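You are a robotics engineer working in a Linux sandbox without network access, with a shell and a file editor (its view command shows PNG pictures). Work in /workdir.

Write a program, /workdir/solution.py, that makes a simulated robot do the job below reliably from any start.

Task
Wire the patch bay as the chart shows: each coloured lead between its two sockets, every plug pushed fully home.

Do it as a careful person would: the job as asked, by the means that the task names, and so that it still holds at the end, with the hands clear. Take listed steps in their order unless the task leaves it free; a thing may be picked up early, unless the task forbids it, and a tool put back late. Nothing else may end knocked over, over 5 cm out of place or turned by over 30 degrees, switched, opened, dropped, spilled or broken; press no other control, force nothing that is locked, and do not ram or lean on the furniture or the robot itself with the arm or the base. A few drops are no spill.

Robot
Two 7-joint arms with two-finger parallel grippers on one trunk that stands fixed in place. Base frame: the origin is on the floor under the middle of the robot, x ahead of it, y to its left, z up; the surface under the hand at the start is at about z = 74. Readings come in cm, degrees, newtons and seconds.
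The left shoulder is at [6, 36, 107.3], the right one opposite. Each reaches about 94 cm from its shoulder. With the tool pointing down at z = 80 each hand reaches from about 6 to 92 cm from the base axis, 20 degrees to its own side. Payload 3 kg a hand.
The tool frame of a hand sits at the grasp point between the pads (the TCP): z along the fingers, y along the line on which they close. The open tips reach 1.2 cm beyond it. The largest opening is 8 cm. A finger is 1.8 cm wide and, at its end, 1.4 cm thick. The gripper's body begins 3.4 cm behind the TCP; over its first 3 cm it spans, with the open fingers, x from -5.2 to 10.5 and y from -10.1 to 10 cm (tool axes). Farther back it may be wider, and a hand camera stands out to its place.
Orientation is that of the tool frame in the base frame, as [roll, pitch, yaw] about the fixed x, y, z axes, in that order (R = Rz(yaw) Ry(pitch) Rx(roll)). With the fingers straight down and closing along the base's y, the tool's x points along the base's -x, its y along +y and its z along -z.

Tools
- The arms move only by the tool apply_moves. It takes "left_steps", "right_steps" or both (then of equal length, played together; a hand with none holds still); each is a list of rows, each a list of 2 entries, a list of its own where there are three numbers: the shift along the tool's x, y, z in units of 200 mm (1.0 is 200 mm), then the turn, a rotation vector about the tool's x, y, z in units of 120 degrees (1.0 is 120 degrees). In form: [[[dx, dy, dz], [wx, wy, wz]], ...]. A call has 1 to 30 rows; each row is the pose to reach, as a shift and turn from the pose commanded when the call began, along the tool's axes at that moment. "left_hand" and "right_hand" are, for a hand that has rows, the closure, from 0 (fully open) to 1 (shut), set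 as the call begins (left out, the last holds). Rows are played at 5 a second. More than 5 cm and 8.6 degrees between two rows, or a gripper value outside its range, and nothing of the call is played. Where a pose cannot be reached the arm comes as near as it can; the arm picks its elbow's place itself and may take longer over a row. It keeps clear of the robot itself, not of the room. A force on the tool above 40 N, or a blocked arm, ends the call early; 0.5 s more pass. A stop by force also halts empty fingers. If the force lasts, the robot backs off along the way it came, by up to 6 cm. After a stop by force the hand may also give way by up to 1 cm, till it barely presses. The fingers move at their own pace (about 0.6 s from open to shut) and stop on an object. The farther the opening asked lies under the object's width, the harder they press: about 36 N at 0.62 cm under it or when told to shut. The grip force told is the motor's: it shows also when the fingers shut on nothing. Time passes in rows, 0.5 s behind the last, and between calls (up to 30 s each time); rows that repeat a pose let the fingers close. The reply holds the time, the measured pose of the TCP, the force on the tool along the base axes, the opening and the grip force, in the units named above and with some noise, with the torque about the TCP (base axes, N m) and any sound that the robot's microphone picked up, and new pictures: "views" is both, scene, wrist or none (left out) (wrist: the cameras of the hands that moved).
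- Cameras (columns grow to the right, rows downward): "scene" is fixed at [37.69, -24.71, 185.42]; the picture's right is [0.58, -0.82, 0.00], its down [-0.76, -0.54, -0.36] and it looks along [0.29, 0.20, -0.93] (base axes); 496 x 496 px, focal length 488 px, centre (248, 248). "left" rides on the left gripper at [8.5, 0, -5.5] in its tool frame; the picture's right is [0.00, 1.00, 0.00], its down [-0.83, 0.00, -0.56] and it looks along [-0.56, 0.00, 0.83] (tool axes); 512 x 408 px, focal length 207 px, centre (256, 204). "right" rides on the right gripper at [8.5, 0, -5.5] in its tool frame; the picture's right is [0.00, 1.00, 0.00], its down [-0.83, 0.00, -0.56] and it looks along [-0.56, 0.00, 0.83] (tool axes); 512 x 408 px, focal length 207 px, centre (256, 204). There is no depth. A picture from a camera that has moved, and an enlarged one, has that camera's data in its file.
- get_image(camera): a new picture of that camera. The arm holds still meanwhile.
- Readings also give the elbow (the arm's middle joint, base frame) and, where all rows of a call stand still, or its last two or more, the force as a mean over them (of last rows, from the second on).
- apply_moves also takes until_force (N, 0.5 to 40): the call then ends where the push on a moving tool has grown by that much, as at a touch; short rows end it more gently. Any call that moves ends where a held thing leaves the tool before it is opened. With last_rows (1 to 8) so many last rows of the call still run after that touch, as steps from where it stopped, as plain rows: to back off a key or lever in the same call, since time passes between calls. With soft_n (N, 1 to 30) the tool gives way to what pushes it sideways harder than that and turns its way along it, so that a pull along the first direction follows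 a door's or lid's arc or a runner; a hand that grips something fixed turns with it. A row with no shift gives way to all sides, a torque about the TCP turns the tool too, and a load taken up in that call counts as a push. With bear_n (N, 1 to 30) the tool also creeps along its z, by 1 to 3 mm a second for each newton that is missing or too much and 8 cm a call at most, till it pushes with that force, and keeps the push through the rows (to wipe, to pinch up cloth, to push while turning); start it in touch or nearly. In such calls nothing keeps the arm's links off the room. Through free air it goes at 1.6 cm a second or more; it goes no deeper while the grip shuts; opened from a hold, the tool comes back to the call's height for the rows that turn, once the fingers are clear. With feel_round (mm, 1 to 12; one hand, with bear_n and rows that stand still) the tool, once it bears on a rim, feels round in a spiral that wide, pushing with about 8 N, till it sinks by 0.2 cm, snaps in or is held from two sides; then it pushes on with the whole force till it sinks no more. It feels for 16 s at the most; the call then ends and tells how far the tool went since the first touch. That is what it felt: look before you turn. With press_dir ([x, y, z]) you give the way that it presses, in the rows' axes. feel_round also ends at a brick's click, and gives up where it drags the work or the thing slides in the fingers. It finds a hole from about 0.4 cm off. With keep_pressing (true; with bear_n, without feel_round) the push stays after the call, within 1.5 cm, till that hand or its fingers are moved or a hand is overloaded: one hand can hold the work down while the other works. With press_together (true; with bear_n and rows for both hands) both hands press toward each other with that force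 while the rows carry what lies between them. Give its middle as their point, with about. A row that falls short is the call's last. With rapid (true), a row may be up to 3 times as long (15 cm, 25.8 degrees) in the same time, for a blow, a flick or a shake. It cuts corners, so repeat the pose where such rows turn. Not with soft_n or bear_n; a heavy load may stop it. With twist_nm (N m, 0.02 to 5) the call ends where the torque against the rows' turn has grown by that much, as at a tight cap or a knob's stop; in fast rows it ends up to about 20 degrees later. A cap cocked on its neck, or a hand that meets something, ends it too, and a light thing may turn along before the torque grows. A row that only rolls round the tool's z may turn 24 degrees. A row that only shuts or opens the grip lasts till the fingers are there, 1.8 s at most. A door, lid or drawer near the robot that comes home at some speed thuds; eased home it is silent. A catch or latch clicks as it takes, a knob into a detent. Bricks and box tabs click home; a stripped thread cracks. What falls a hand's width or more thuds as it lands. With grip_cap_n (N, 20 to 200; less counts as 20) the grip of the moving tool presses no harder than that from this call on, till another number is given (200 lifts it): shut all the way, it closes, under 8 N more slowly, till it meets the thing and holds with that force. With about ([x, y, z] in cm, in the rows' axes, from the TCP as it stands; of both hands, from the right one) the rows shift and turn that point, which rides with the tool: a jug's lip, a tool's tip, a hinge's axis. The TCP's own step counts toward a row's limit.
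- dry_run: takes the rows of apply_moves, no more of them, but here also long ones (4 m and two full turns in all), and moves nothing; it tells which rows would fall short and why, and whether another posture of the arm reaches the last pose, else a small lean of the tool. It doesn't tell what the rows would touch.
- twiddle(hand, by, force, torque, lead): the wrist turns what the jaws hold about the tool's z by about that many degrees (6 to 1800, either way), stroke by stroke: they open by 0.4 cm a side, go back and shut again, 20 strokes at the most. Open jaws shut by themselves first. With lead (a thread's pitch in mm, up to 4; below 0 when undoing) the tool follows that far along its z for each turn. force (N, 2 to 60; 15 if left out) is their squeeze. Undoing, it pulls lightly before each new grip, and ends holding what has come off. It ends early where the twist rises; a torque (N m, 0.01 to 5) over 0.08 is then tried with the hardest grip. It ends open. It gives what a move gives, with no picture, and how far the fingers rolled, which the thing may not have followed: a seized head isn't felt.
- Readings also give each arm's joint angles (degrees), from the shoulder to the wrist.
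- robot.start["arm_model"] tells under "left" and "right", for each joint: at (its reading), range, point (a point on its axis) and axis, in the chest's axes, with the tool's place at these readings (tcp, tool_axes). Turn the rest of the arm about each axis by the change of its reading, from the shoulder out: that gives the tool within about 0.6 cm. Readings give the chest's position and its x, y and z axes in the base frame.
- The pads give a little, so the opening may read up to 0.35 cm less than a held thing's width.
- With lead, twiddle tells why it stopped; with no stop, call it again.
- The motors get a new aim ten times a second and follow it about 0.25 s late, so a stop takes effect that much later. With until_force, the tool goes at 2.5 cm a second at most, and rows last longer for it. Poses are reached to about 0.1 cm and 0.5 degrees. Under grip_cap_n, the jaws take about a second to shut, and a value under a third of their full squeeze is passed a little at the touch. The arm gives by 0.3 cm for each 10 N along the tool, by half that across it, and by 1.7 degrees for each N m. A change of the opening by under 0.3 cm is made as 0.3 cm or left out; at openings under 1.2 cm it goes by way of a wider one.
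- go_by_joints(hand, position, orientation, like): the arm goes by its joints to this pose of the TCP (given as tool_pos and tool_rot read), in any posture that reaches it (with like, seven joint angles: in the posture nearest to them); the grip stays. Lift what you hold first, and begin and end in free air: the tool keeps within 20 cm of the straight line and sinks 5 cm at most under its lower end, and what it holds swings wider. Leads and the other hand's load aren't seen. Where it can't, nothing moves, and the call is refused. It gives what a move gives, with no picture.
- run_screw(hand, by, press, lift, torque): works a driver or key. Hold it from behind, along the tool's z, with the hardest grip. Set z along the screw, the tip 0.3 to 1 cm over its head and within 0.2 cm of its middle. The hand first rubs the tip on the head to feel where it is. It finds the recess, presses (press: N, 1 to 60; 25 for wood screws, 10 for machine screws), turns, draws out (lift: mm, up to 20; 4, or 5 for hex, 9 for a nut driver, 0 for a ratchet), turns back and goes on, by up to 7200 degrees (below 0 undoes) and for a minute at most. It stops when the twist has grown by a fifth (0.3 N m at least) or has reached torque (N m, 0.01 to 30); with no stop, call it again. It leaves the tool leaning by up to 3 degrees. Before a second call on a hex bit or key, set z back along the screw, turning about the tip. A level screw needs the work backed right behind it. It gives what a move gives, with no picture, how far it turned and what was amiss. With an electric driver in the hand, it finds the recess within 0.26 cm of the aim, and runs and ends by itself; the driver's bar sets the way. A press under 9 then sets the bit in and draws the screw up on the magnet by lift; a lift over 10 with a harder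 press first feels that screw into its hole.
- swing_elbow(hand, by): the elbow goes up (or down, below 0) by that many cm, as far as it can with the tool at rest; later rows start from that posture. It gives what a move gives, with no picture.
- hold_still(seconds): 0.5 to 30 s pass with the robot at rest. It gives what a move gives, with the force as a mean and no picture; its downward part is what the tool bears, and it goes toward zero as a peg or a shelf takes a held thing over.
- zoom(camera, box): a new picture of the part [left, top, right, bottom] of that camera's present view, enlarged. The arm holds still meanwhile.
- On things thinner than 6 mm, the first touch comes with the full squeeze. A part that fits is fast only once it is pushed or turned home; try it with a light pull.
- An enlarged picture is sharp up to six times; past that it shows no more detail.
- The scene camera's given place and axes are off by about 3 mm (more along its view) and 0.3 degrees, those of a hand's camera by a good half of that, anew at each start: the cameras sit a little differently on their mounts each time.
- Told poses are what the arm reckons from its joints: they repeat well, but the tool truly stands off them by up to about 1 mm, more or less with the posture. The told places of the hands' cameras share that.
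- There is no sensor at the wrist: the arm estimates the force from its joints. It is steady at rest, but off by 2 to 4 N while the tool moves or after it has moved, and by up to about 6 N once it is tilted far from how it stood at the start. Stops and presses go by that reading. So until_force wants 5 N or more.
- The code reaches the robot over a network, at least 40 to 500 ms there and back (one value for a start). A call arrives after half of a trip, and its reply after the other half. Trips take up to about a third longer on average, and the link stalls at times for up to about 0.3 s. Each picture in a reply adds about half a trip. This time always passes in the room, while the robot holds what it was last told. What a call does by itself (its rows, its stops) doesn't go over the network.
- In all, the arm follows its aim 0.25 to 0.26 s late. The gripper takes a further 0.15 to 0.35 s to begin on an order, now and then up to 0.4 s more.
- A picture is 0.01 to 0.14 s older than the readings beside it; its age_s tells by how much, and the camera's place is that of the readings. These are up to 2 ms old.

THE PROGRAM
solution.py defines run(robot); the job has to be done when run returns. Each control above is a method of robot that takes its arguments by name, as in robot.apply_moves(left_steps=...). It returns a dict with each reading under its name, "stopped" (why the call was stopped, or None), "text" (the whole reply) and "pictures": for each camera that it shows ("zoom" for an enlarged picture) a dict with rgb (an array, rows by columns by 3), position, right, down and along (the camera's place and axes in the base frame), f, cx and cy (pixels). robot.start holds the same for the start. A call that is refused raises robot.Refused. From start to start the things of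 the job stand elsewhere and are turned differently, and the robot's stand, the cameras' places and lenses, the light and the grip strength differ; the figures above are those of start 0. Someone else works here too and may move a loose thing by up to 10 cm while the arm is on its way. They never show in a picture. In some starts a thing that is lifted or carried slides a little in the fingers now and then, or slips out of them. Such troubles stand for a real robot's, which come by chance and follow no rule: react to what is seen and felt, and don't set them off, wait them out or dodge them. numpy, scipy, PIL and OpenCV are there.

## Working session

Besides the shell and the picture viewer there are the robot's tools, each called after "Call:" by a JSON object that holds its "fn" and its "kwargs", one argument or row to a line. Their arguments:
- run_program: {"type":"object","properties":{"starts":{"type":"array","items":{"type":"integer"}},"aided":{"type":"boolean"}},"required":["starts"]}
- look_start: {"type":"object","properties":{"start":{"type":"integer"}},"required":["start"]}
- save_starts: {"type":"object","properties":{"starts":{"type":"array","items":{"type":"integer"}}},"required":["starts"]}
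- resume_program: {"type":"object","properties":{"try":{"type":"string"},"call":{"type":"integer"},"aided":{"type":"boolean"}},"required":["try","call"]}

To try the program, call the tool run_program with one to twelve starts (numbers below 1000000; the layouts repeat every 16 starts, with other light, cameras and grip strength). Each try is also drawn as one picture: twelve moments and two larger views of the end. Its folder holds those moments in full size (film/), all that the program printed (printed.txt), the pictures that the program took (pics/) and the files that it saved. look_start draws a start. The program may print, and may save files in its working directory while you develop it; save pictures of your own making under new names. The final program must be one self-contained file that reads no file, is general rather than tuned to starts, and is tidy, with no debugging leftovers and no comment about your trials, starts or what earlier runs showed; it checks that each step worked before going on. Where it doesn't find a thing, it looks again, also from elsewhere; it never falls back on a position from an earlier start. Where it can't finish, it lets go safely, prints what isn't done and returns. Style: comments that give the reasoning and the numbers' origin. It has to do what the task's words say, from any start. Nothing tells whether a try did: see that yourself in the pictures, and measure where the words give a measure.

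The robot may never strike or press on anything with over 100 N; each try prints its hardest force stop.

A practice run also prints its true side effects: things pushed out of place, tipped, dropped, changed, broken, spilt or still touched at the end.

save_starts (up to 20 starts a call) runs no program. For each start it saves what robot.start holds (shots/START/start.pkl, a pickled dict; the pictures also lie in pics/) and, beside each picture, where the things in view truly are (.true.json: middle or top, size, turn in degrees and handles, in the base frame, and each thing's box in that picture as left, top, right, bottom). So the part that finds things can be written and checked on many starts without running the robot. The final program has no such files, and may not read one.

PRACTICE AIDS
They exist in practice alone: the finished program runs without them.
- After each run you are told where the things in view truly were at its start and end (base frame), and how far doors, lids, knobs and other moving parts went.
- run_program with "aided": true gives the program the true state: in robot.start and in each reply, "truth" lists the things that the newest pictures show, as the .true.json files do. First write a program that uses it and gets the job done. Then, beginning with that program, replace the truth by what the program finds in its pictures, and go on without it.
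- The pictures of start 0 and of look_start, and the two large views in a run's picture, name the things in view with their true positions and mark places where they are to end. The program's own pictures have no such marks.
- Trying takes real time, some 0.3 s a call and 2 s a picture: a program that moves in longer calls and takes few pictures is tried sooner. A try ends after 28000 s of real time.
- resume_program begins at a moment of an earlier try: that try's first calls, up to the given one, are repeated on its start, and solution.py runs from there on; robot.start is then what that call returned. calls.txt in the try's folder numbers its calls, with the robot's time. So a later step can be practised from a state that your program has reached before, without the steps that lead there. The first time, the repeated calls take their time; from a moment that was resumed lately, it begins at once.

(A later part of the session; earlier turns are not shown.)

```bash
cd /workdir && cut -c1-330 runs/014_start16/log.txt
```

```text
[9 12s] calib [(14, [-0.01, 0.02]), (11, [-0.0, -0.03]), (11, [-0.01, -0.04]), (14, [-0.0, 0.04]), (14, [0.01, 0.01]), (14, [0.01, -0.01])]
[9 12s] calib {'left': array([-0.03, -0.15,  0.19,  0.03, -0.11, -0.13]), 'right': array([0.05, 0.01, 0.07, 0.1 , 0.01, 0.18])} [63.12 -3.15 78.79 -3.15  0.06  0.03] 0.038239563668445116
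[11 14s] bay [63.14 -3.08 78.98 -3.25  0.16  0.09] 14
[14 16s] chart {'blue': [(-1, 1), (1, 2)], 'red': [(-1, 2), (1, 1)], 'green': [(-1, 3), (1, 4)], 'purple': [(-1, 4), (1, 6)], 'yellow': [(-1, 5), (1, 3)], 'orange': [(-1, 7), (1, 5)]} 31
[14 16s] blue [([68.9, -45.6, 149.2], 0.54), ([71.1, -42.0, 148.7], 0.53)]
[14 16s] red [([53.2, 28.6, 174.1], 0.7), ([52.9, 24.4, 175.0], 0.68)]
[14 16s] green [([48.9, 38.8, 192.0], 0.7), ([49.8, 34.6, 192.4], 0.7)]
[14 16s] purple [([47.4, 12.0, 152.0], 0.68), ([49.5, 15.7, 152.0], 0.66)]
[14 16s] yellow [([59.5, -27.6, 183.3], 0.63), ([59.2, -23.4, 182.7], 0.63)]
[14 16s] orange [([70.0, -30.0, 194.8], 0.49), ([70.9, -34.1, 195.0], 0.49)]
[14 16s] order ('purple', 'yellow', 'orange', 'red', 'blue', 'green')
[14 16s] ===== purple (-1, 4)
[16 21s] found left [([47.5, 12.0, 74.7, 151.5, 0.0], 0.69), ([49.5, 15.6, 74.7, 151.3, 0.0], 0.66)]
[16 21s] costs [(5.4, 'left'), (5.5, 'left'), (6.8, 'right'), (7.0, 'right')]
[18 24s] fixed [ 47.45  11.99  74.71 151.06  -2.5 ] 0.69624186
[20 28s] grip [ 44.82  13.44  75.32 -28.94   0.     0.  ] 1.24 touched False 75.31
[21 29s] width 0.52
[21 29s] spot [38.   -2.86 74.  ]
[21 29s] entry [56.75 13.75 74.2 ]
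[25 40s] held [  0.57  -3.1  -31.87] [0.93 0.95 0.96 0.93 0.89]
[28 48s] took 1.33 [-1.2, 3.9, -1.6] [0.0, -1.2, -0.3]
[31 54s] held [ 0.41  0.78 82.82] [0.91 0.29 0.79 0.39]
[33 56s] bay [63.05 -3.19 78.9  -3.21  0.25  0.07] 27
[35 62s] feel [ 0.05  0.06 -1.53 -0.1   0.9   0.4 ] depth 0.8 ['the right tool went since the first touch: [0.05, 0.07, -0.76]', 'stopped in row 3 (right hand): it sank and bears again, or is held from two sides; the commanded pose is now the measured one'] [2.6, 35.6, 30.6, 112.8, -37.1, 35.9, 61.4]
[43 81s] ===== purple (1, 6)
[45 84s] found left [([41.1, -4.4, 74.7, 190.4, 0.0], 0.7), ([55.9, 4.8, 74.7, 102.5, 0.0], 0.44)]
[45 84s] costs [(5.7, 'left'), (29.1, 'left'), (17.8, 'right'), (91.3, 'right')]
[47 87s] fixed [ 41.16  -4.4   74.63 190.18  -1.91] 0.7
[49 91s] grip [38.21 -4.93 75.32 10.18  0.    0.  ] 1.24 touched False 75.32
[50 92s] width 0.52
[52 96s] held [ 0.58 -2.83  0.2 ] [0.87 0.65 0.89 0.85 0.86]
[55 102s] took 1.31 [-1.1, 0.5, 0.6] [0.0, 1.5, -0.4]
[56 104s] TROUBLE apply_moves was refused: row 1 steps farther than a row can; nothing moved
[62 116s] ===== purple (1, 6)
[64 119s] found left [([40.2, -2.4, 74.7, 105.3, 0.0], 0.67)]
[64 119s] costs [(5.8, 'left'), (67.9, 'right')]
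[66 123s] fixed [ 40.22  -2.51  74.9  106.8    0.69] 0.7
[68 128s] grip [ 39.35   0.35  75.56 -73.2    0.69   0.  ] 1.24 touched False 75.57
[69 129s] width 0.49
[71 132s] held [ 0.74 -3.06 -0.05] [0.91 0.54 0.87 0.79 0.84]
[74 138s] took 1.29 [-3.6, 1.6, -0.2] [1.1, 1.1, -0.5]
[77 143s] held [ -1.27   0.87 117.  ] [0.92 0.36 0.64 0.84]
[77 143s] TROUBLE the purple plug has shifted in the fingers
[83 154s] ===== purple (1, 6)
[85 157s] found left [([42.4, -4.5, 74.7, 85.8, 0.0], 0.68), ([58.0, 4.5, 74.7, 20.3, 0.0], 0.4)]
[85 157s] costs [(5.7, 'left'), (48.4, 'left'), (67.9, 'right'), (60.6, 'right')]
[87 161s] fixed [42.33 -4.59 74.9  86.94  0.75] 0.6312954
[89 165s] grip [ 42.49  -1.6   75.56 -93.06   0.75   0.  ] 1.24 touched False 75.5
[90 166s] width 0.49
[92 170s] held [ 0.74 -3.   -0.14] [0.89 0.62 0.87 0.82 0.83]
[95 178s] took 1.31 [-1.4, 1.4, 2.5] [-0.7, 0.1, -1.9]
[96 179s] TROUBLE apply_moves was refused: row 1 steps farther than a row can; nothing moved
[102 192s] ===== purple (1, 6)
[104 196s] found left [([42.4, -2.8, 74.7, 45.4, 0.0], 0.68)]
[104 196s] costs [(6.7, 'left'), (18.9, 'right')]
[106 201s] fixed [42.35 -2.93 74.88 45.04 -0.1 ] 0.6903808
[108 205s] grip [  44.47   -0.8    75.32 -134.96    0.      0.  ] 1.24 touched False 75.33
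[109 206s] width 0.49
[111 210s] held [ 0.16 -3.03 -3.54] [0.34 0.62 0.82 0.7  0.77]
[114 217s] took 1.31 [-2.1, 1.1, 0.4] [0.9, 2.0, -1.8]
[117 222s] held [ -0.83   1.09 109.96] [0.74 0.66 0.66 0.94]
[117 222s] TROUBLE the purple plug has shifted in the fingers
[123 233s] ===== purple (1, 6)
[125 236s] found left [([42.9, -2.9, 74.7, 61.2, 0.0], 0.66), ([58.0, 4.2, 74.7, 24.2, 0.0], 0.42)]
[125 236s] costs [(6.3, 'left'), (48.3, 'left'), (18.4, 'right'), (60.5, 'right')]
[127 241s] fixed [42.86 -3.03 74.89 62.17  2.08] 0.67696613
[129 246s] grip [  44.26   -0.38   75.32 -117.83    0.      0.  ] 1.24 touched False 75.27
[130 247s] width 0.49
[132 252s] held [ 0.11 -3.13 -2.25] [0.5  0.6  0.86 0.71 0.82]
[135 258s] took 1.31 [0.0, -0.7, 0.8] [-1.2, 0.8, -2.1]
[138 263s] held [ -1.39   0.82 114.33] [0.93 0.03 0.72 0.92]
[138 263s] TROUBLE the purple plug has shifted in the fingers
[144 273s] ===== purple (1, 6)
[146 277s] found left [([42.5, -4.8, 74.7, 61.1, 0.0], 0.66)]
[146 277s] costs [(6.2, 'left'), (18.4, 'right')]
[148 282s] fixed [42.42 -4.91 74.91 61.16  1.95] 0.7
[150 286s] grip [  43.86   -2.3    75.64 -118.84    1.95    0.  ] 1.24 touched False 75.57
[151 287s] width 0.49
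[153 292s] held [ 0.36 -3.19 -0.88] [0.93 0.57 0.83 0.85 0.88]
[156 299s] took 1.29 [-1.5, 2.4, 1.1] [-1.8, 0.6, -2.2]
[159 303s] held [ -0.99   0.99 107.92] [0.93 0.04 0.66 0.76]
[159 303s] TROUBLE the purple plug has shifted in the fingers
[166 313s] ===== yellow (-1, 5)
[168 316s] found right [([59.2, -23.5, 74.7, 182.6, 0.0], 0.69), ([59.5, -27.6, 74.7, 182.9, 0.0], 0.68)]
[168 316s] costs [(58.4, 'left'), (58.8, 'left'), (6.4, 'right'), (6.4, 'right')]
[170 318s] fixed [ 59.11 -23.5   74.76 184.24  -4.77] 0.69350976
[172 322s] grip [ 56.12 -23.78  75.45   4.24   0.    -4.  ] 1.66 touched False 75.48
[173 324s] width 0.49
[173 324s] spot [38.    6.96 74.  ]
[173 324s] entry None
[177 333s] held [ 0.66 -3.12 -0.89] [0.93 0.94 0.95 0.94 0.93]
[180 340s] took 1.26 [1.1, 3.2, 1.2] [-2.6, 0.4, -0.1]
[183 345s] held [-0.06  1.23 89.47] [0.94 0.8  0.9  0.59]
[185 348s] bay [63.02 -3.17 78.98 -3.29  0.29  0.13] 27
[187 354s] feel [ 0.13 -0.04 -3.89  0.1  -0.    0.1 ] depth 3.2 ['the left tool went since the first touch: [0.1, -0.04, -1.95]', 'heard: snap', 'stopped in row 3 (left hand): it sank and bears again, or is held from two sides; the commanded pose is now the measured one'] [-109.2, -50.6, 142.5, 93.6, 38.3, 48.7, 14.4]
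[189 357s] ===== yellow (1, 3)
[191 360s] found right [([45.5, -2.7, 74.7, 107.6, 0.0], 0.7)]
[191 360s] costs [(10.1, 'left'), (59.0, 'right')]
[193 364s] fixed [ 45.55  -2.72  74.64 110.38   3.32] 0.6787481
[195 368s] grip [ 44.46   0.07  75.45 -69.62   0.    -4.  ] 1.66 touched False 75.91
[195 368s] TROUBLE something is in the way of the yellow plug
[196 370s] ===== yellow (1, 3)
[198 373s] found right [([45.5, -2.5, 74.7, 106.7, 0.0], 0.7)]
[198 373s] costs [(14.1, 'left'), (59.0, 'right')]
[200 377s] fixed [ 45.59  -2.56  74.63 108.06   2.45] 0.6764219
[202 381s] grip [ 44.61   0.27  75.45 -71.94   0.    -4.  ] 1.66 touched True 75.9
[202 381s] TROUBLE something is in the way of the yellow plug
[203 383s] ===== yellow (1, 3)
[205 386s] found right [([45.7, -2.3, 74.7, 107.6, 0.0], 0.7)]
[205 386s] costs [(18.7, 'left'), (59.6, 'right')]
[207 390s] fixed [ 45.67  -2.2   74.96 109.3    4.62] 0.66428304
[209 394s] grip [ 44.66   0.56  75.81 -70.7    4.62  -4.  ] 1.4 touched False 75.85
[210 395s] width 0.49
[212 398s] held [ 0.92 -2.93  2.9 ] [0.95 0.66 0.89 0.82 0.9 ]
[215 405s] took 1.26 [-1.7, 0.1, 1.7] [-0.6, 1.4, -0.8]
[218 410s] held [ 0.25  1.11 84.74] [0.78 0.81 0.82 0.37]
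[220 413s] bay [63.12 -3.16 78.87 -3.21  0.12  0.06] 25
[222 419s] feel [ 0.3   0.04 -3.69  0.    0.3   0.  ] depth 2.98 ['the right tool went since the first touch: [0.23, 0.02, -2.1]', 'heard: snap', 'stopped in row 3 (right hand): it sank and bears again, or is held from two sides; the commanded pose is now the measured one'] [-109.4, -62.3, 128.8, 86.3, 53.3, 53.3, 8.5]
[225 422s] ===== orange (-1, 7)
[227 425s] found right [([69.9, -30.1, 74.7, 192.4, 0.0], 0.7), ([70.9, -34.1, 74.7, 193.2, 0.0], 0.69)]
[227 425s] costs [(59.2, 'left'), (59.6, 'left'), (6.5, 'right'), (6.5, 'right')]
[229 428s] fixed [ 69.86 -30.1   74.83 193.31  -2.45] 0.62482274
[231 432s] grip [ 66.94 -30.79  75.32  13.31   0.     0.  ] 1.24 touched False 75.26
[232 433s] width 0.51
[232 433s] spot [ 42.   -23.15  74.  ]
[232 433s] entry None
[236 443s] held [ 0.4  -3.2  -2.19] [0.31 0.94 0.77 0.77 0.9 ]
[239 449s] took 1.29 [-0.8, -1.6, 0.0] [-1.8, 1.8, 0.1]
[242 454s] held [-0.1   1.24 88.96] [0.94 0.94 0.97 0.49]
[244 457s] bay [63.   -3.2  78.89 -3.27  0.23  0.18] 18
[246 464s] feel [ 0.04 -0.03 -3.83  0.4   0.1  -1.  ] depth 3.12 ['the left tool went since the first touch: [0.08, -0.04, -1.95]', 'heard: snap', 'stopped in row 3 (left hand): it sank and bears again, or is held from two sides; the commanded pose is now the measured one'] [38.2, 51.9, 8.5, 78.3, -10.1, 50.8, 46.6]
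[248 467s] ===== orange (1, 5)
[250 468s] found left [([48.8, -10.2, 74.7, 203.7, 0.0], 0.58), ([64.4, -15.8, 74.7, 172.6, 0.0], 0.5)]
[250 468s] costs [(6.2, 'left'), (46.2, 'left'), (8.0, 'right'), (47.1, 'right')]
[252 471s] fixed [ 48.66 -10.24  74.9  203.61 -11.55] 0.6598798
[254 475s] grip [ 45.79 -11.49  75.23  23.61 -11.55   0.  ] 3.34 touched True 75.4
[255 476s] width 0.49
[257 479s] held [ 0.85 -3.05 -4.46] [0.95 0.51 0.75 0.75 0.86]
[260 490s] took 1.53 [0.0, 3.1, 1.7] [-2.3, -1.8, -2.0]
[263 495s] held [ 0.21 -0.07 80.67] [0.13 0.18 0.35 0.01]
[263 495s] TROUBLE the orange plug can't be seen in the right hand
[264 496s] ===== orange (1, 5)
[266 499s] found left [([50.4, -7.3, 74.7, 90.7, 0.0], 0.61), ([63.6, -14.0, 74.7, 193.5, 0.0], 0.49)]
[266 499s] costs [(16.7, 'left'), (45.7, 'left'), (68.5, 'right'), (46.7, 'right')]
[268 504s] fixed [50.33 -7.32 74.73 97.56 -0.29] 0.6123013
[270 507s] grip [ 49.89  -4.35  75.32 -82.44   0.    -4.  ] 8.33 touched True 78.23
[270 507s] TROUBLE something is in the way of the orange plug
[271 509s] ===== orange (1, 5)
[273 512s] found left [([63.1, -14.7, 74.7, 182.9, 0.0], 0.51), ([54.1, -9.0, 74.7, 90.7, 0.0], 0.46), ([56.5, -4.9, 74.7, 297.1, 0.0], 0.42)]
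[273 512s] costs [(44.7, 'left'), (24.5, 'left'), (47.5, 'left'), (45.8, 'right'), (76.3, 'right'), (49.2, 'right')]
[275 516s] fixed [53.91 -9.09 75.11 91.25  8.22] 0.5828358
[276 518s] TROUBLE the left hand fell short by [-0.1 -0.2  0.9  0.5 -0.2 -1.7]
[277 520s] ===== orange (1, 5)
[279 524s] found left [([54.2, -9.0, 74.7, 92.3, 0.0], 0.53), ([62.2, -14.2, 74.7, 197.3, 0.0], 0.46), ([55.9, -5.0, 74.7, 284.9, 0.0], 0.4)]
[279 524s] costs [(30.5, 'left'), (44.8, 'left'), (95.9, 'left'), (78.3, 'right'), (45.9, 'right'), (47.7, 'right')]
[281 528s] fixed [53.95 -9.09 75.01 91.5   7.31] 0.59512985
[282 530s] TROUBLE stopped in row 5 (left hand): the force on the tool passed its limit at 40 N (the readings are from after the stop); the commanded pose is now the measured one
[283 532s] ===== orange (1, 5)
[285 535s] found left [([54.2, -8.9, 74.7, 96.7, 0.0], 0.55), ([62.2, -14.1, 74.7, 197.5, 0.0], 0.45)]
[285 535s] costs [(32.7, 'left'), (44.8, 'left'), (76.5, 'right'), (45.9, 'right')]
[287 539s] fixed [53.94 -9.04 75.08 91.44  8.51] 0.58929914
[288 541s] TROUBLE the left hand fell short by [-0.  -0.2  0.9 -0.1 -0.5 -1.4]
[289 543s] ===== orange (1, 5)
[291 546s] found left [([54.1, -8.9, 74.7, 86.2, 0.0], 0.57), ([61.7, -14.2, 74.7, 199.1, 0.0], 0.43)]
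[291 546s] costs [(39.4, 'left'), (44.9, 'left'), (79.2, 'right'), (46.0, 'right')]
[293 551s] fixed [54.01 -9.02 75.06 90.34  6.68] 0.59284425
[294 553s] TROUBLE the left hand fell short by [ 0.1 -0.2  1.   0.2 -0.5 -1.4]
```

View /workdir/runs/014_start16/film.png

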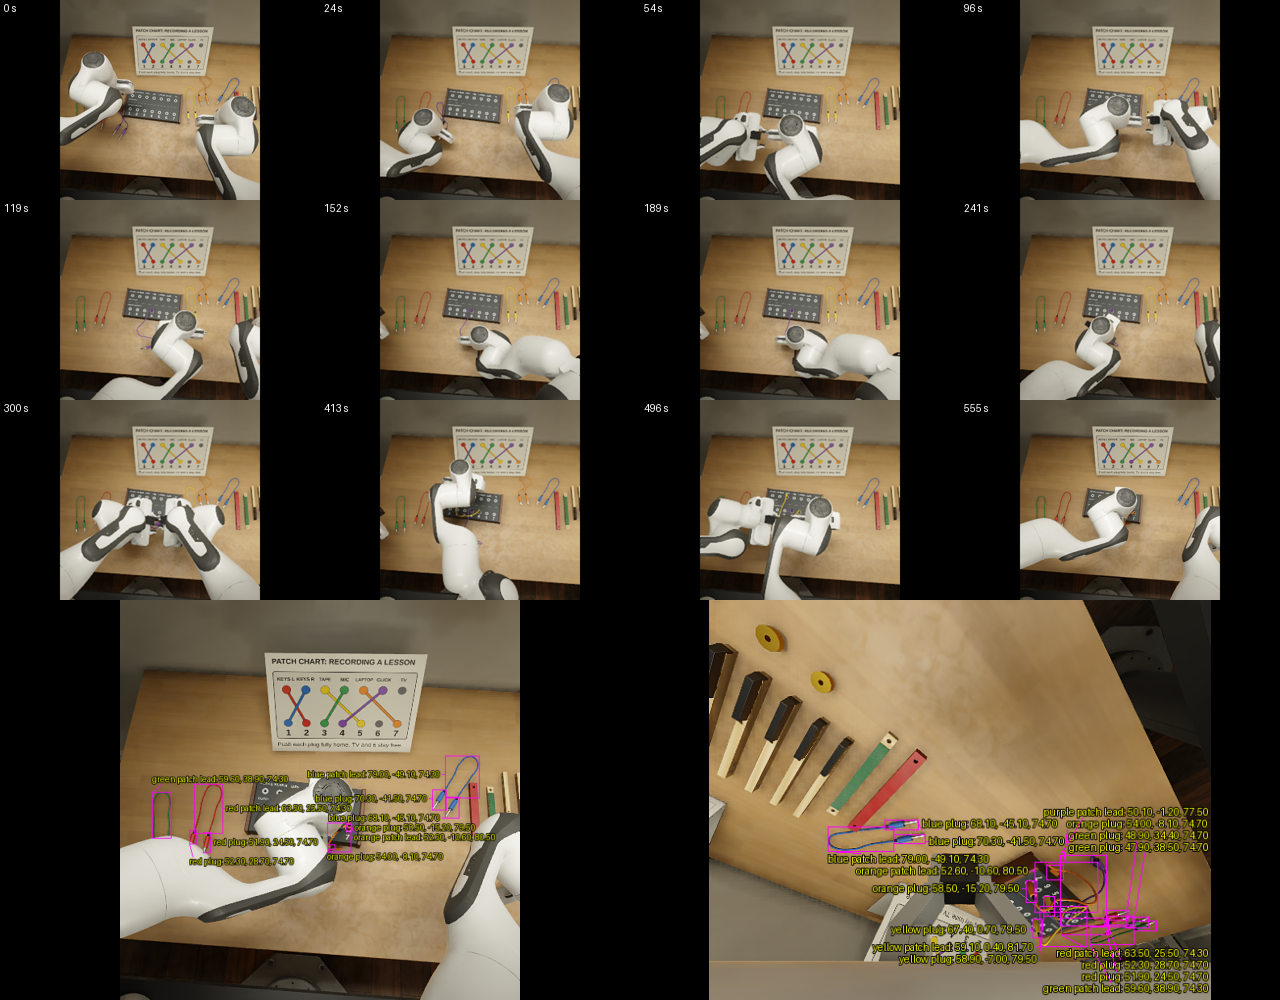

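```bash
cd /workdir && cut -c1-260 runs/014_start21/log.txt | grep -v costs | sed 's/stopped in row 3.*measured one//' | head -150; ls runs/014_start16/pics | wc -l; ls runs/014_start16/ ; head -60 runs/014_start16/calls.txt | cut -c1-150
```

```text
[9 13s] calib [(13, [0.01, 0.02]), (11, [-0.02, -0.01]), (11, [-0.0, -0.01]), (14, [-0.01, 0.0]), (14, [-0.01, -0.01]), (14, [0.03, 0.01])]
[9 13s] calib {'left': array([ 0.09,  0.23, -0.16,  0.  , -0.16,  0.05]), 'right': array([ 0.02, -0.  , -0.06,  0.03, -0.2 ,  0.02])} [67.5  -8.09 78.92  3.47 -0.04 -0.01] 0.03888591611507391
[11 16s] bay [67.47 -8.11 79.01  3.46  0.19  0.09] 14
[14 19s] chart {'blue': [(-1, 1), (1, 2)], 'red': [(-1, 2), (1, 1)], 'green': [(-1, 3), (1, 4)], 'purple': [(-1, 4), (1, 6)], 'yellow': [(-1, 5), (1, 3)], 'orange': [(-1, 7), (1, 5)]} 36
[14 19s] blue [([71.9, -51.2, 184.5], 0.62), ([71.7, -47.0, 184.7], 0.61)]
[14 19s] red [([46.7, 12.2, 160.0], 0.69), ([48.3, 16.1, 160.0], 0.67)]
[14 19s] green [([65.3, 33.2, 157.5], 0.7), ([66.8, 37.1, 157.4], 0.7)]
[14 19s] purple [([61.2, 16.8, 182.3], 0.69), ([61.3, 12.6, 182.8], 0.69)]
[14 19s] yellow [([51.3, -27.0, 163.7], 0.65), ([50.2, -31.1, 164.2], 0.64)]
[14 19s] orange [([67.7, -35.8, 177.7], 0.59), ([67.5, -40.0, 178.2], 0.58)]
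[14 19s] order ('red', 'purple', 'yellow', 'orange', 'green', 'blue')
[14 19s] ===== red (-1, 2)
[16 24s] found left [([46.7, 12.2, 74.7, 158.9, 0.0], 0.69), ([48.3, 16.0, 74.7, 159.0, 0.0], 0.68)]
[18 27s] fixed [ 46.63  12.21  74.82 158.72  -2.92] 0.7
[20 31s] grip [ 43.83  13.3   75.32 -21.28   0.     0.  ] 1.24 touched False 75.26
[21 32s] width 0.52
[21 32s] spot [40.   -0.21 74.  ]
[21 32s] entry None
[25 43s] held [ 0.48 -2.99 -0.97] [0.95 0.59 0.84 0.81 0.76]
[28 50s] took 1.3 [-3.2, -2.2, 0.0] [3.2, 0.4, -1.0]
[29 51s] TROUBLE apply_moves was refused: row 1 steps farther than a row can; nothing moved
[35 65s] ===== red (-1, 2)
[37 68s] found left [([46.1, -10.0, 74.7, 335.4, 0.0], 0.67), ([46.3, -12.3, 74.7, -5.4, 0.0], 0.66)]
[40 75s] fixed [ 46.28 -12.27  74.84  -3.47   0.98] 0.6885244
[42 80s] grip [  49.28  -12.5    75.32 -183.47    0.      4.  ] 3.62 touched True 75.95
[42 80s] TROUBLE something is in the way of the red plug
[43 82s] ===== red (-1, 2)
[46 89s] found left [([46.3, -12.3, 74.7, -5.0, 0.0], 0.66), ([46.0, -10.0, 74.7, 335.4, 0.0], 0.66)]
[48 94s] fixed [ 46.29 -12.26  74.77  -2.83  -1.1 ] 0.7
[50 99s] grip [ 49.28 -12.45  75.32 177.17   0.     4.  ] 3.73 touched True 75.97
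[50 99s] TROUBLE something is in the way of the red plug
[51 101s] ===== red (-1, 2)
[53 106s] found left [([46.3, -12.3, 74.7, -1.8, 0.0], 0.67), ([46.0, -9.9, 74.7, 334.9, 0.0], 0.66)]
[56 114s] fixed [ 45.98  -9.91  74.89 334.23  -0.33] 0.6851635
[58 118s] grip [  48.66  -11.25   75.32 -205.77    0.      4.  ] 2.51 touched True 76.72
[58 118s] TROUBLE something is in the way of the red plug
[59 121s] ===== red (-1, 2)
[62 128s] found left [([46.1, -9.9, 74.7, 334.3, 0.0], 0.67), ([46.3, -12.3, 74.7, -5.0, 0.0], 0.67)]
[64 133s] fixed [ 46.    -9.92  74.84 334.18  -0.4 ] 0.68416494
[66 137s] grip [ 48.68 -11.27  75.32 154.18   0.     4.  ] 2.56 touched True 76.77
[66 137s] TROUBLE something is in the way of the red plug
[67 139s] ===== red (-1, 2)
[69 143s] found left [([46.1, -9.9, 74.7, 334.6, 0.0], 0.67), ([46.3, -12.3, 74.7, -5.2, 0.0], 0.67)]
[72 151s] fixed [ 46.27 -12.26  74.84  -2.74  -1.3 ] 0.6878755
[74 155s] grip [  49.27  -12.44   75.32 -182.74    0.      4.  ] 3.62 touched False 75.89
[74 155s] TROUBLE something is in the way of the red plug
[75 158s] ===== red (1, 1)
[77 163s] found right [([45.9, -9.8, 74.7, 336.5, 0.0], 0.68), ([46.3, -12.3, 74.7, -2.3, 0.0], 0.64)]
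[80 170s] fixed [ 46.27 -12.3   74.76  -2.57  -1.04] 0.7
[82 175s] grip [ 49.27 -12.48  75.32 177.43   0.     4.  ] 3.74 touched True 75.97
[82 175s] TROUBLE something is in the way of the red plug
[83 177s] ===== red (1, 1)
[86 183s] found right [([45.9, -9.8, 74.7, 335.5, 0.0], 0.68), ([46.3, -12.3, 74.7, -2.9, 0.0], 0.65)]
[89 190s] fixed [ 45.87  -9.83  74.8  334.7   -0.43] 0.6907247
[91 195s] grip [ 48.57 -11.16  75.32 154.7    0.     4.  ] 2.52 touched True 76.76
[91 195s] TROUBLE something is in the way of the red plug
[92 197s] ===== red (1, 1)
[94 202s] found right [([45.9, -9.8, 74.7, 336.0, 0.0], 0.67), ([46.3, -12.3, 74.7, -3.1, 0.0], 0.64)]
[97 209s] fixed [ 45.85  -9.83  74.82 334.78  -0.78] 0.68534225
[99 213s] grip [  48.54  -11.15   75.32 -205.22    0.      4.  ] 2.49 touched True 76.71
[99 213s] TROUBLE something is in the way of the red plug
[100 216s] ===== red (1, 1)
[102 220s] found right [([45.9, -9.8, 74.7, 336.1, 0.0], 0.67), ([46.3, -12.3, 74.7, -2.9, 0.0], 0.64)]
[105 228s] fixed [ 46.27 -12.33  74.77  -2.5   -1.67] 0.7
[107 233s] grip [ 49.26 -12.51  75.32 177.5    0.     4.  ] 3.74 touched True 75.94
[107 233s] TROUBLE something is in the way of the red plug
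[108 235s] ===== red (1, 1)
[111 241s] found right [([45.8, -9.8, 74.7, 335.7, 0.0], 0.68), ([46.3, -12.3, 74.7, -2.2, 0.0], 0.64)]
[113 247s] fixed [ 46.24 -12.31  74.78  -2.23  -2.08] 0.69443744
[115 252s] grip [  49.23  -12.47   75.32 -182.23    0.      4.  ] 3.75 touched False 75.87
[115 252s] TROUBLE something is in the way of the red plug
[116 254s] ===== red (1, 1)
[118 259s] found right [([45.9, -9.8, 74.7, 335.7, 0.0], 0.68), ([46.3, -12.3, 74.7, -3.1, 0.0], 0.65)]
[121 266s] fixed [ 45.84  -9.86  74.81 335.11  -0.33] 0.6868296
[123 270s] grip [ 48.54 -11.16  75.32 155.11   0.     4.  ] 2.51 touched True 76.78
[123 270s] TROUBLE something is in the way of the red plug
[125 273s] ===== purple (-1, 4)
[127 275s] found left [([61.2, 12.5, 74.7, 181.8, 0.0], 0.7), ([61.1, 16.9, 74.7, 182.4, 0.0], 0.69)]
[129 280s] fixed [ 61.16  12.57  74.75 182.17  -2.2 ] 0.69883054
[131 285s] grip [58.16 12.51 75.45  2.17  0.    4.  ] 1.66 touched False 75.51
[132 286s] width 0.5
[132 286s] spot [44.   -0.35 74.  ]
[132 286s] entry None
[137 297s] held [ 0.74 -2.95 -0.03] [0.88 0.66 0.89 0.84 0.83]
[140 304s] took 1.32 [-2.6, -3.4, 0.6] [2.8, 3.1, -0.2]
[143 310s] held [ 0.46  0.96 82.56] [0.9  0.33 0.8  0.33]
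[145 313s] bay [67.45 -8.06 78.94  3.5   0.17  0.1 ] 29
[147 319s] feel [ 0.18  0.07 -1.64  0.1   1.2   0.3 ] depth 0.94 ['the right tool went since the first touch: [0.16, 0.06, -0.97]', '']
[154 332s] ===== purple (-1, 4)
[156 335s] found left [([55.0, -5.4, 74.7, 100.9, 0.0], 0.7), ([55.1, -9.3, 74.7, 171.2, 0.0], 0.69), ([63.2, -24.9, 74.7, 58.1, 0.0], 0.44)]
[158 338s] fixed [ 54.64  -8.9   75.32 178.31 -13.32] 0.7
[160 343s] grip [ 51.52  -8.81  75.45  -1.69 -13.32   0.  ] 1.7 touched False 75.42
[161 344s] width 0.5
[161 344s] spot [44.   -0.31 74.  ]
[161 344s] entry [ 59.04 -10.64  74.2 ]
[165 355s] held [ 0.73 -2.97 -1.79] [0.92 0.67 0.88 0.86 0.88]
[168 367s] took 1.38 [-2.3, 0.0, -1.7] [1.8, 0.7, 0.5]
[171 372s] held [-0.    0.77 90.09] [0.2  0.95 0.41 0.96]
[173 375s] bay [67.45 -8.08 78.86  3.47  0.27  0.03] 28
[175 383s] feel [-0.05  0.   -3.56  0.   -0.5  -0.3 ] depth 2.84 ['the right tool went since the first touch: [-0.04, -0.03, -1.81]', 'heard: snap', 'stopped in row 3 (right hand): it sank and bears again, or is held from two sides; the commanded pose is now t
[177 386s] ===== purple (1, 6)
[179 389s] found left [([51.1, -10.7, 74.7, 232.7, 0.0], 0.66)]
[181 392s] fixed [ 51.03 -10.32  75.02 238.37  -8.85] 0.6664913
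[183 397s] grip [ 49.41 -12.96  75.4   58.37  -8.85   0.  ] 1.7 touched True 76.0
[183 397s] TROUBLE something is in the way of the purple plug
[184 399s] ===== purple (1, 6)
[186 402s] found left [([51.2, -10.2, 74.7, 237.3, 0.0], 0.7), ([60.9, 5.2, 74.7, 78.7, 0.0], 0.43), ([69.8, -0.9, 74.7, 323.1, 0.0], 0.41)]
[188 405s] fixed [ 51.13 -10.22  74.86 239.01 -13.34] 0.66864204
[190 410s] grip [ 49.51 -12.91  75.09  59.01 -13.34   0.  ] 4.58 touched True 75.84
[190 410s] TROUBLE something is in the way of the purple plug
[191 413s] ===== purple (1, 6)
[193 415s] found left [([51.2, -10.2, 74.7, 237.4, 0.0], 0.7), ([61.0, 5.3, 74.7, 77.9, 0.0], 0.42), ([69.8, -1.1, 74.7, 322.4, 0.0], 0.42), ([69.6, -5.1, 74.7, 213.0, 0.0], 0.41)]
[195 419s] fixed [ 51.12 -10.26  74.9  238.3  -12.26] 0.6619531
[197 423s] grip [ 49.47 -12.92  75.19  58.3  -12.26   0.  ] 3.71 touched True 75.88
[197 423s] TROUBLE something is in the way of the purple plug
[198 426s] ===== purple (1, 6)
[200 428s] found left [([51.2, -10.2, 74.7, 237.3, 0.0], 0.7), ([61.1, 5.4, 74.7, 77.3, 0.0], 0.41), ([69.8, -1.0, 74.7, 322.6, 0.0], 0.41), ([69.7, -5.1, 74.7, 202.3, 0.0], 0.4)]
[202 432s] fixed [ 51.14 -10.25  74.84 238.54 -12.95] 0.6575423
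[204 437s] grip [ 49.5  -12.93  75.09  58.54 -12.95   0.  ] 4.53 touched True 75.82
[204 437s] TROUBLE something is in the way of the purple plug
[205 439s] ===== purple (1, 6)
[207 442s] found left [([51.2, -10.2, 74.7, 237.8, 0.0], 0.7), ([60.9, 5.2, 74.7, 78.3, 0.0], 0.42), ([69.7, -5.1, 74.7, 213.5, 0.0], 0.41)]
[209 447s] fixed [ 51.06 -10.29  74.94 238.18 -10.92] 0.7
[211 452s] grip [ 49.42 -12.95  75.3   58.18 -10.92   0.  ] 2.66 touched True 75.85
[211 452s] TROUBLE something is in the way of the purple plug
[212 454s] ===== purple (1, 6)
[214 458s] found left [([51.2, -10.2, 74.7, 237.9, 0.0], 0.7), ([60.9, 5.1, 74.7, 78.2, 0.0], 0.42)]
[216 463s] fixed [58.42  1.93 77.8  80.41 13.22] 0.038896345
[216 463s] TROUBLE the purple plug is not where it was
[218 465s] ===== yellow (-1, 5)
[220 467s] found right [([51.2, -27.0, 74.7, 164.8, 0.0], 0.68), ([50.2, -31.1, 74.7, 165.2, 0.0], 0.68)]
[222 470s] fixed [ 51.16 -27.05  74.77 164.83  -1.61] 0.6963201
[224 475s] grip [ 48.26 -26.27  75.32 -15.17   0.     0.  ] 1.24 touched False 75.3
[225 476s] width 0.52
[225 476s] spot [ 40.   -22.39  74.  ]
[225 476s] entry None
[229 486s] held [ 0.44 -2.95 -1.35] [0.53 0.94 0.93 0.8  0.93]
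[232 493s] took 1.3 [1.7, 2.5, 0.3] [-1.9, -2.4, -0.9]
[235 498s] held [-0.06  1.33 90.19] [0.94 0.78 0.89 0.57]
[237 502s] bay [67.46 -8.15 79.01  3.52  0.2   0.13] 25
[239 509s] feel [-0.03  0.03 -3.97 -0.3  -0.3   0.2 ] depth 3.29 ['the left tool went since the first touch: [-0.04, 0.0, -1.85]', 'heard: snap', 'stops so far: 1, the hardest at 40 N', 'stopped in row 3 (left hand): it sank and bears again, or is held from tw
[241 512s] ===== yellow (1, 3)
[243 514s] found left [([49.0, -12.2, 74.7, 216.9, 0.0], 0.7)]
[245 518s] fixed [ 48.44 -12.27  75.77 216.74  -3.98] 0.7
[247 522s] grip [ 45.98 -14.05  76.18  36.74  -3.98   4.  ] 1.4 touched False 76.64
[247 522s] TROUBLE something is in the way of the yellow plug
[248 524s] ===== yellow (1, 3)
[250 526s] found left [([48.9, -11.8, 74.7, 215.1, 0.0], 0.7), ([70.6, -9.7, 74.7, 205.8, 0.0], 0.42)]
[252 531s] fixed [ 48.54 -12.24  75.68 214.74  -5.41] 0.7
[254 536s] grip [ 46.04 -13.98  76.02  34.74  -5.41   0.  ] 1.24 touched True 76.65
150
calls.txt
film
film.png
log.txt
pics
printed.txt
solution.py
1 5.9 s apply_moves
2 6.0 s get_image
3 6.0 s get_image
4 9.0 s apply_moves
5 9.1 s get_image
6 9.2 s get_image
7 11.5 s apply_moves
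8 11.5 s get_image
9 11.6 s get_image
10 13.7 s apply_moves
11 13.7 s zoom
12 16.2 s apply_moves
13 16.3 s zoom
14 18.0 s zoom
15 21.1 s apply_moves
16 21.1 s zoom
17 23.6 s apply_moves
18 23.7 s zoom
19 25.7 s apply_moves
20 27.9 s apply_moves
21 29.0 s apply_moves
22 33.8 s apply_moves
23 37.1 s apply_moves
24 40.3 s apply_moves
25 40.3 s zoom
26 45.1 s apply_moves
27 46.8 s apply_moves
28 48.5 s apply_moves
29 49.9 s apply_moves
30 53.8 s apply_moves
31 53.8 s zoom
32 56.5 s apply_moves
33 56.5 s get_image
34 58.2 s apply_moves
35 61.7 s apply_moves
36 62.9 s apply_moves
37 64.6 s apply_moves
38 65.7 s apply_moves
39 68.9 s apply_moves
40 74.4 s apply_moves
41 77.0 s apply_moves
42 78.5 s apply_moves
43 80.7 s apply_moves
44 84.0 s apply_moves
45 84.0 s zoom
46 87.0 s apply_moves
47 87.1 s zoom
48 89.1 s apply_moves
49 91.1 s apply_moves
50 92.0 s apply_moves
51 95.5 s apply_moves
52 95.5 s zoom
53 99.0 s apply_moves
54 100.8 s apply_moves
55 102.3 s apply_moves
56 103.7 s apply_moves
57 104.9 s apply_moves
58 107.4 s apply_moves
59 111.6 s apply_moves
60 113.2 s apply_moves
```

```bash
cd /workdir && ls runs/014_start16/pics | grep png | tr '\n' ' '; cat mont.py
```

```text
000_left.png 000_right.png 000_scene.png 003_left.png 004_right.png 006_left.png 007_right.png 010_left.png 011_right.png 013_zoom.png 015_zoom.png 016_zoom.png 019_zoom.png 022_zoom.png 031_zoom.png 039_zoom.png 041_right.png 057_zoom.png 060_zoom.png 066_zoom.png 083_zoom.png 085_zoom.png 091_zoom.png 099_zoom.png 108_zoom.png 111_zoom.png 117_zoom.png 132_zoom.png 135_zoom.png 140_zoom.png 147_zoom.png 156_zoom.png 159_zoom.png 164_zoom.png 171_zoom.png 180_zoom.png 182_zoom.png 188_zoom.png 195_zoom.png 202_scene.png 204_zoom.png 206_zoom.png 214_zoom.png 220_zoom.png 223_left.png 229_zoom.png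 231_zoom.png 237_zoom.png 239_zoom.png 244_zoom.png 247_zoom.png 252_zoom.png 258_zoom.png 261_right.png 266_scene.png 268_zoom.png 270_zoom.png 277_zoom.png 284_zoom.png 286_left.png 292_zoom.png 295_zoom.png 300_zoom.png 306_zoom.png 310_zoom.png 312_zoom.png 317_zoom.png 319_zoom.png 324_zoom.png 326_zoom.png 330_zoom.png 332_zoom.png 336_zoom.png 338_zoom.png 342_scene.png import sys
from PIL import Image
# mont.py out cols size files...
out,cols,size=sys.argv[1],int(sys.argv[2]),int(sys.argv[3]); fs=sys.argv[4:]
from PIL import ImageDraw
rows=(len(fs)+cols-1)//cols
ims=[]
for f in fs:
    im=Image.open(f).convert('RGB'); s=size/max(im.size); ims.append(im.resize((int(im.width*s),int(im.height*s)),Image.LANCZOS))
H=max(i.height for i in ims)
M=Image.new('RGB',(cols*size,rows*H))
for i,(f,im) in enumerate(zip(fs,ims)):
    ImageDraw.Draw(im).text((3,3),f.split('/')[-1],fill=(255,255,0))
    M.paste(im,((i%cols)*size,(i//cols)*H))
M.save(out)
```

```bash
cd /workdir/runs/014_start16/pics && python ../../../mont.py /workdir/v/a.png 4 400 031_zoom.png 039_zoom.png 041_right.png 057_zoom.png 066_zoom.png 091_zoom.png 099_zoom.png 147_zoom.png 171_zoom.png 220_zoom.png 229_zoom.png 231_zoom.png 258_zoom.png 261_right.png 292_zoom.png 306_zoom.png
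```

```text
(no output)
```

View /workdir/v/a.png

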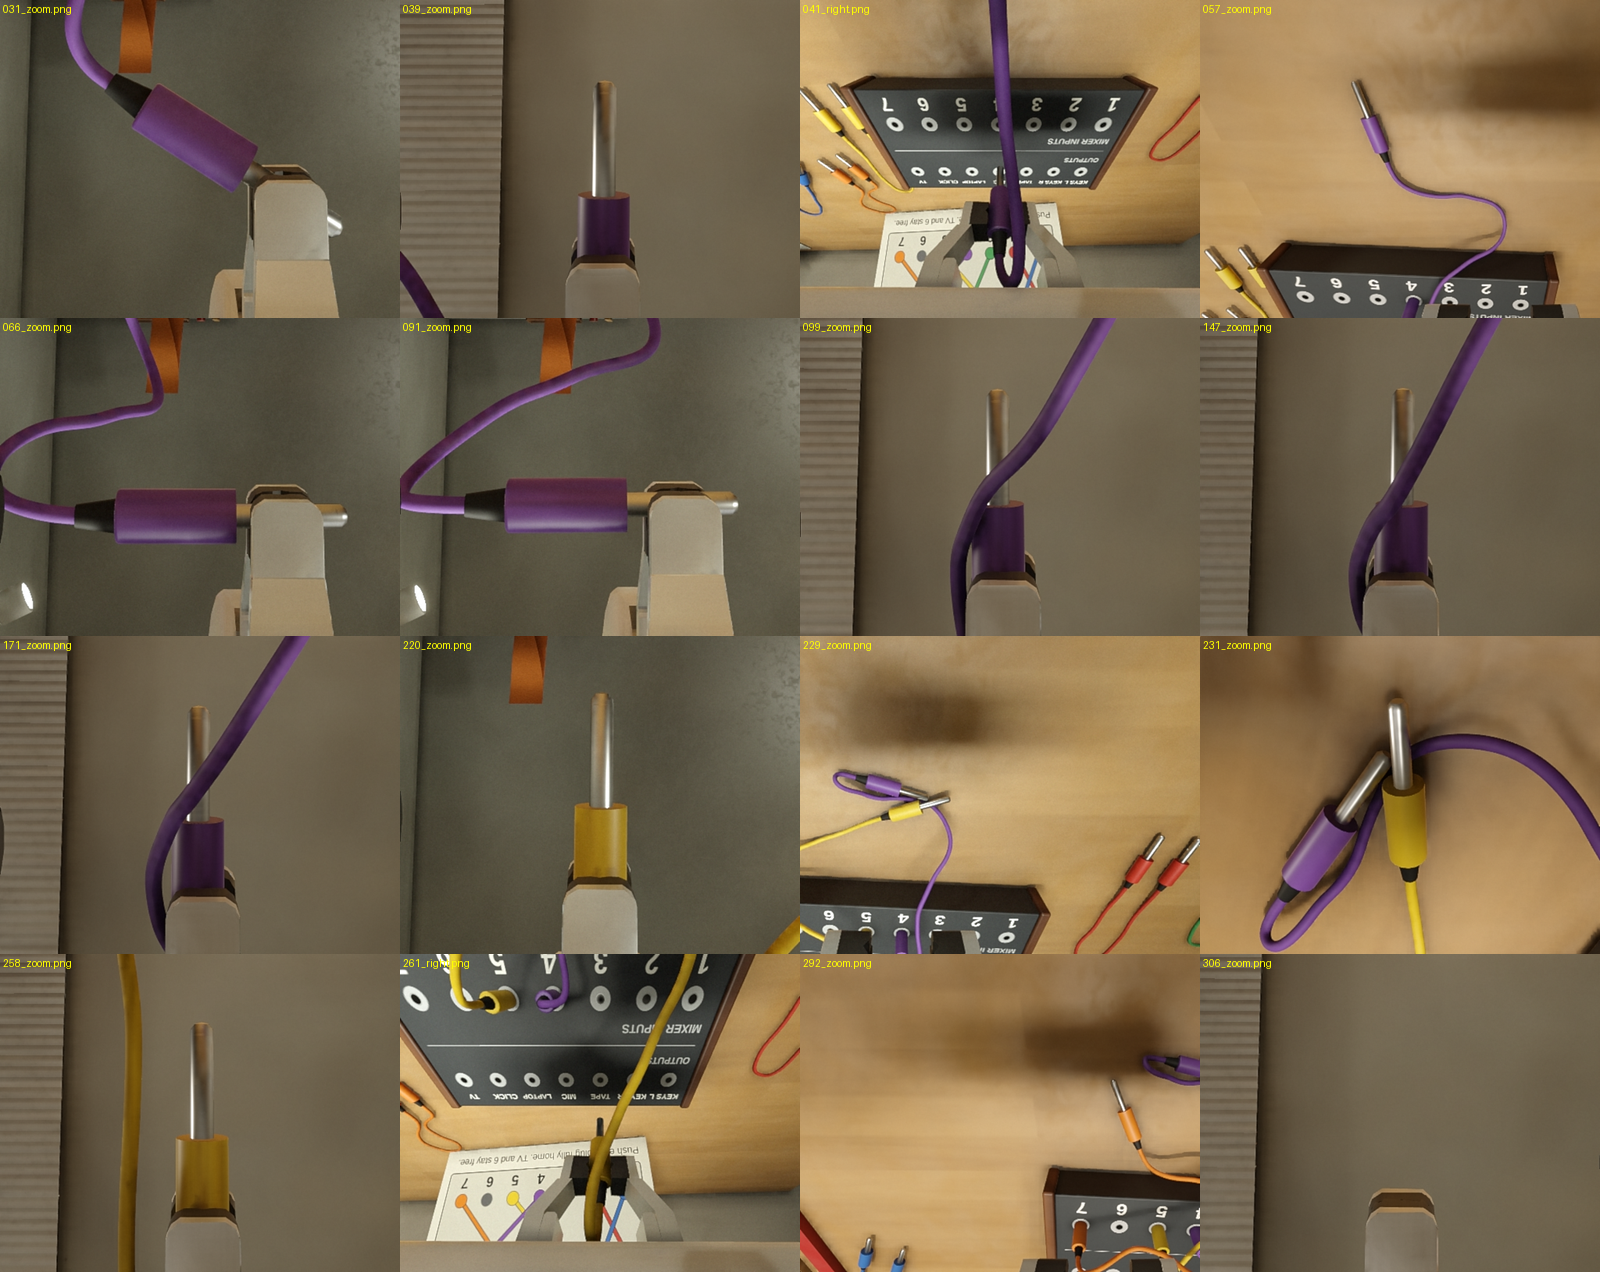

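```bash
cd /workdir/runs/014_start16/pics && python ../../../mont.py /workdir/v/a.png 3 530 266_scene.png 286_left.png 295_zoom.png 300_zoom.png 310_zoom.png 312_zoom.png 317_zoom.png 324_zoom.png 326_zoom.png
```

```text
(no output)
```

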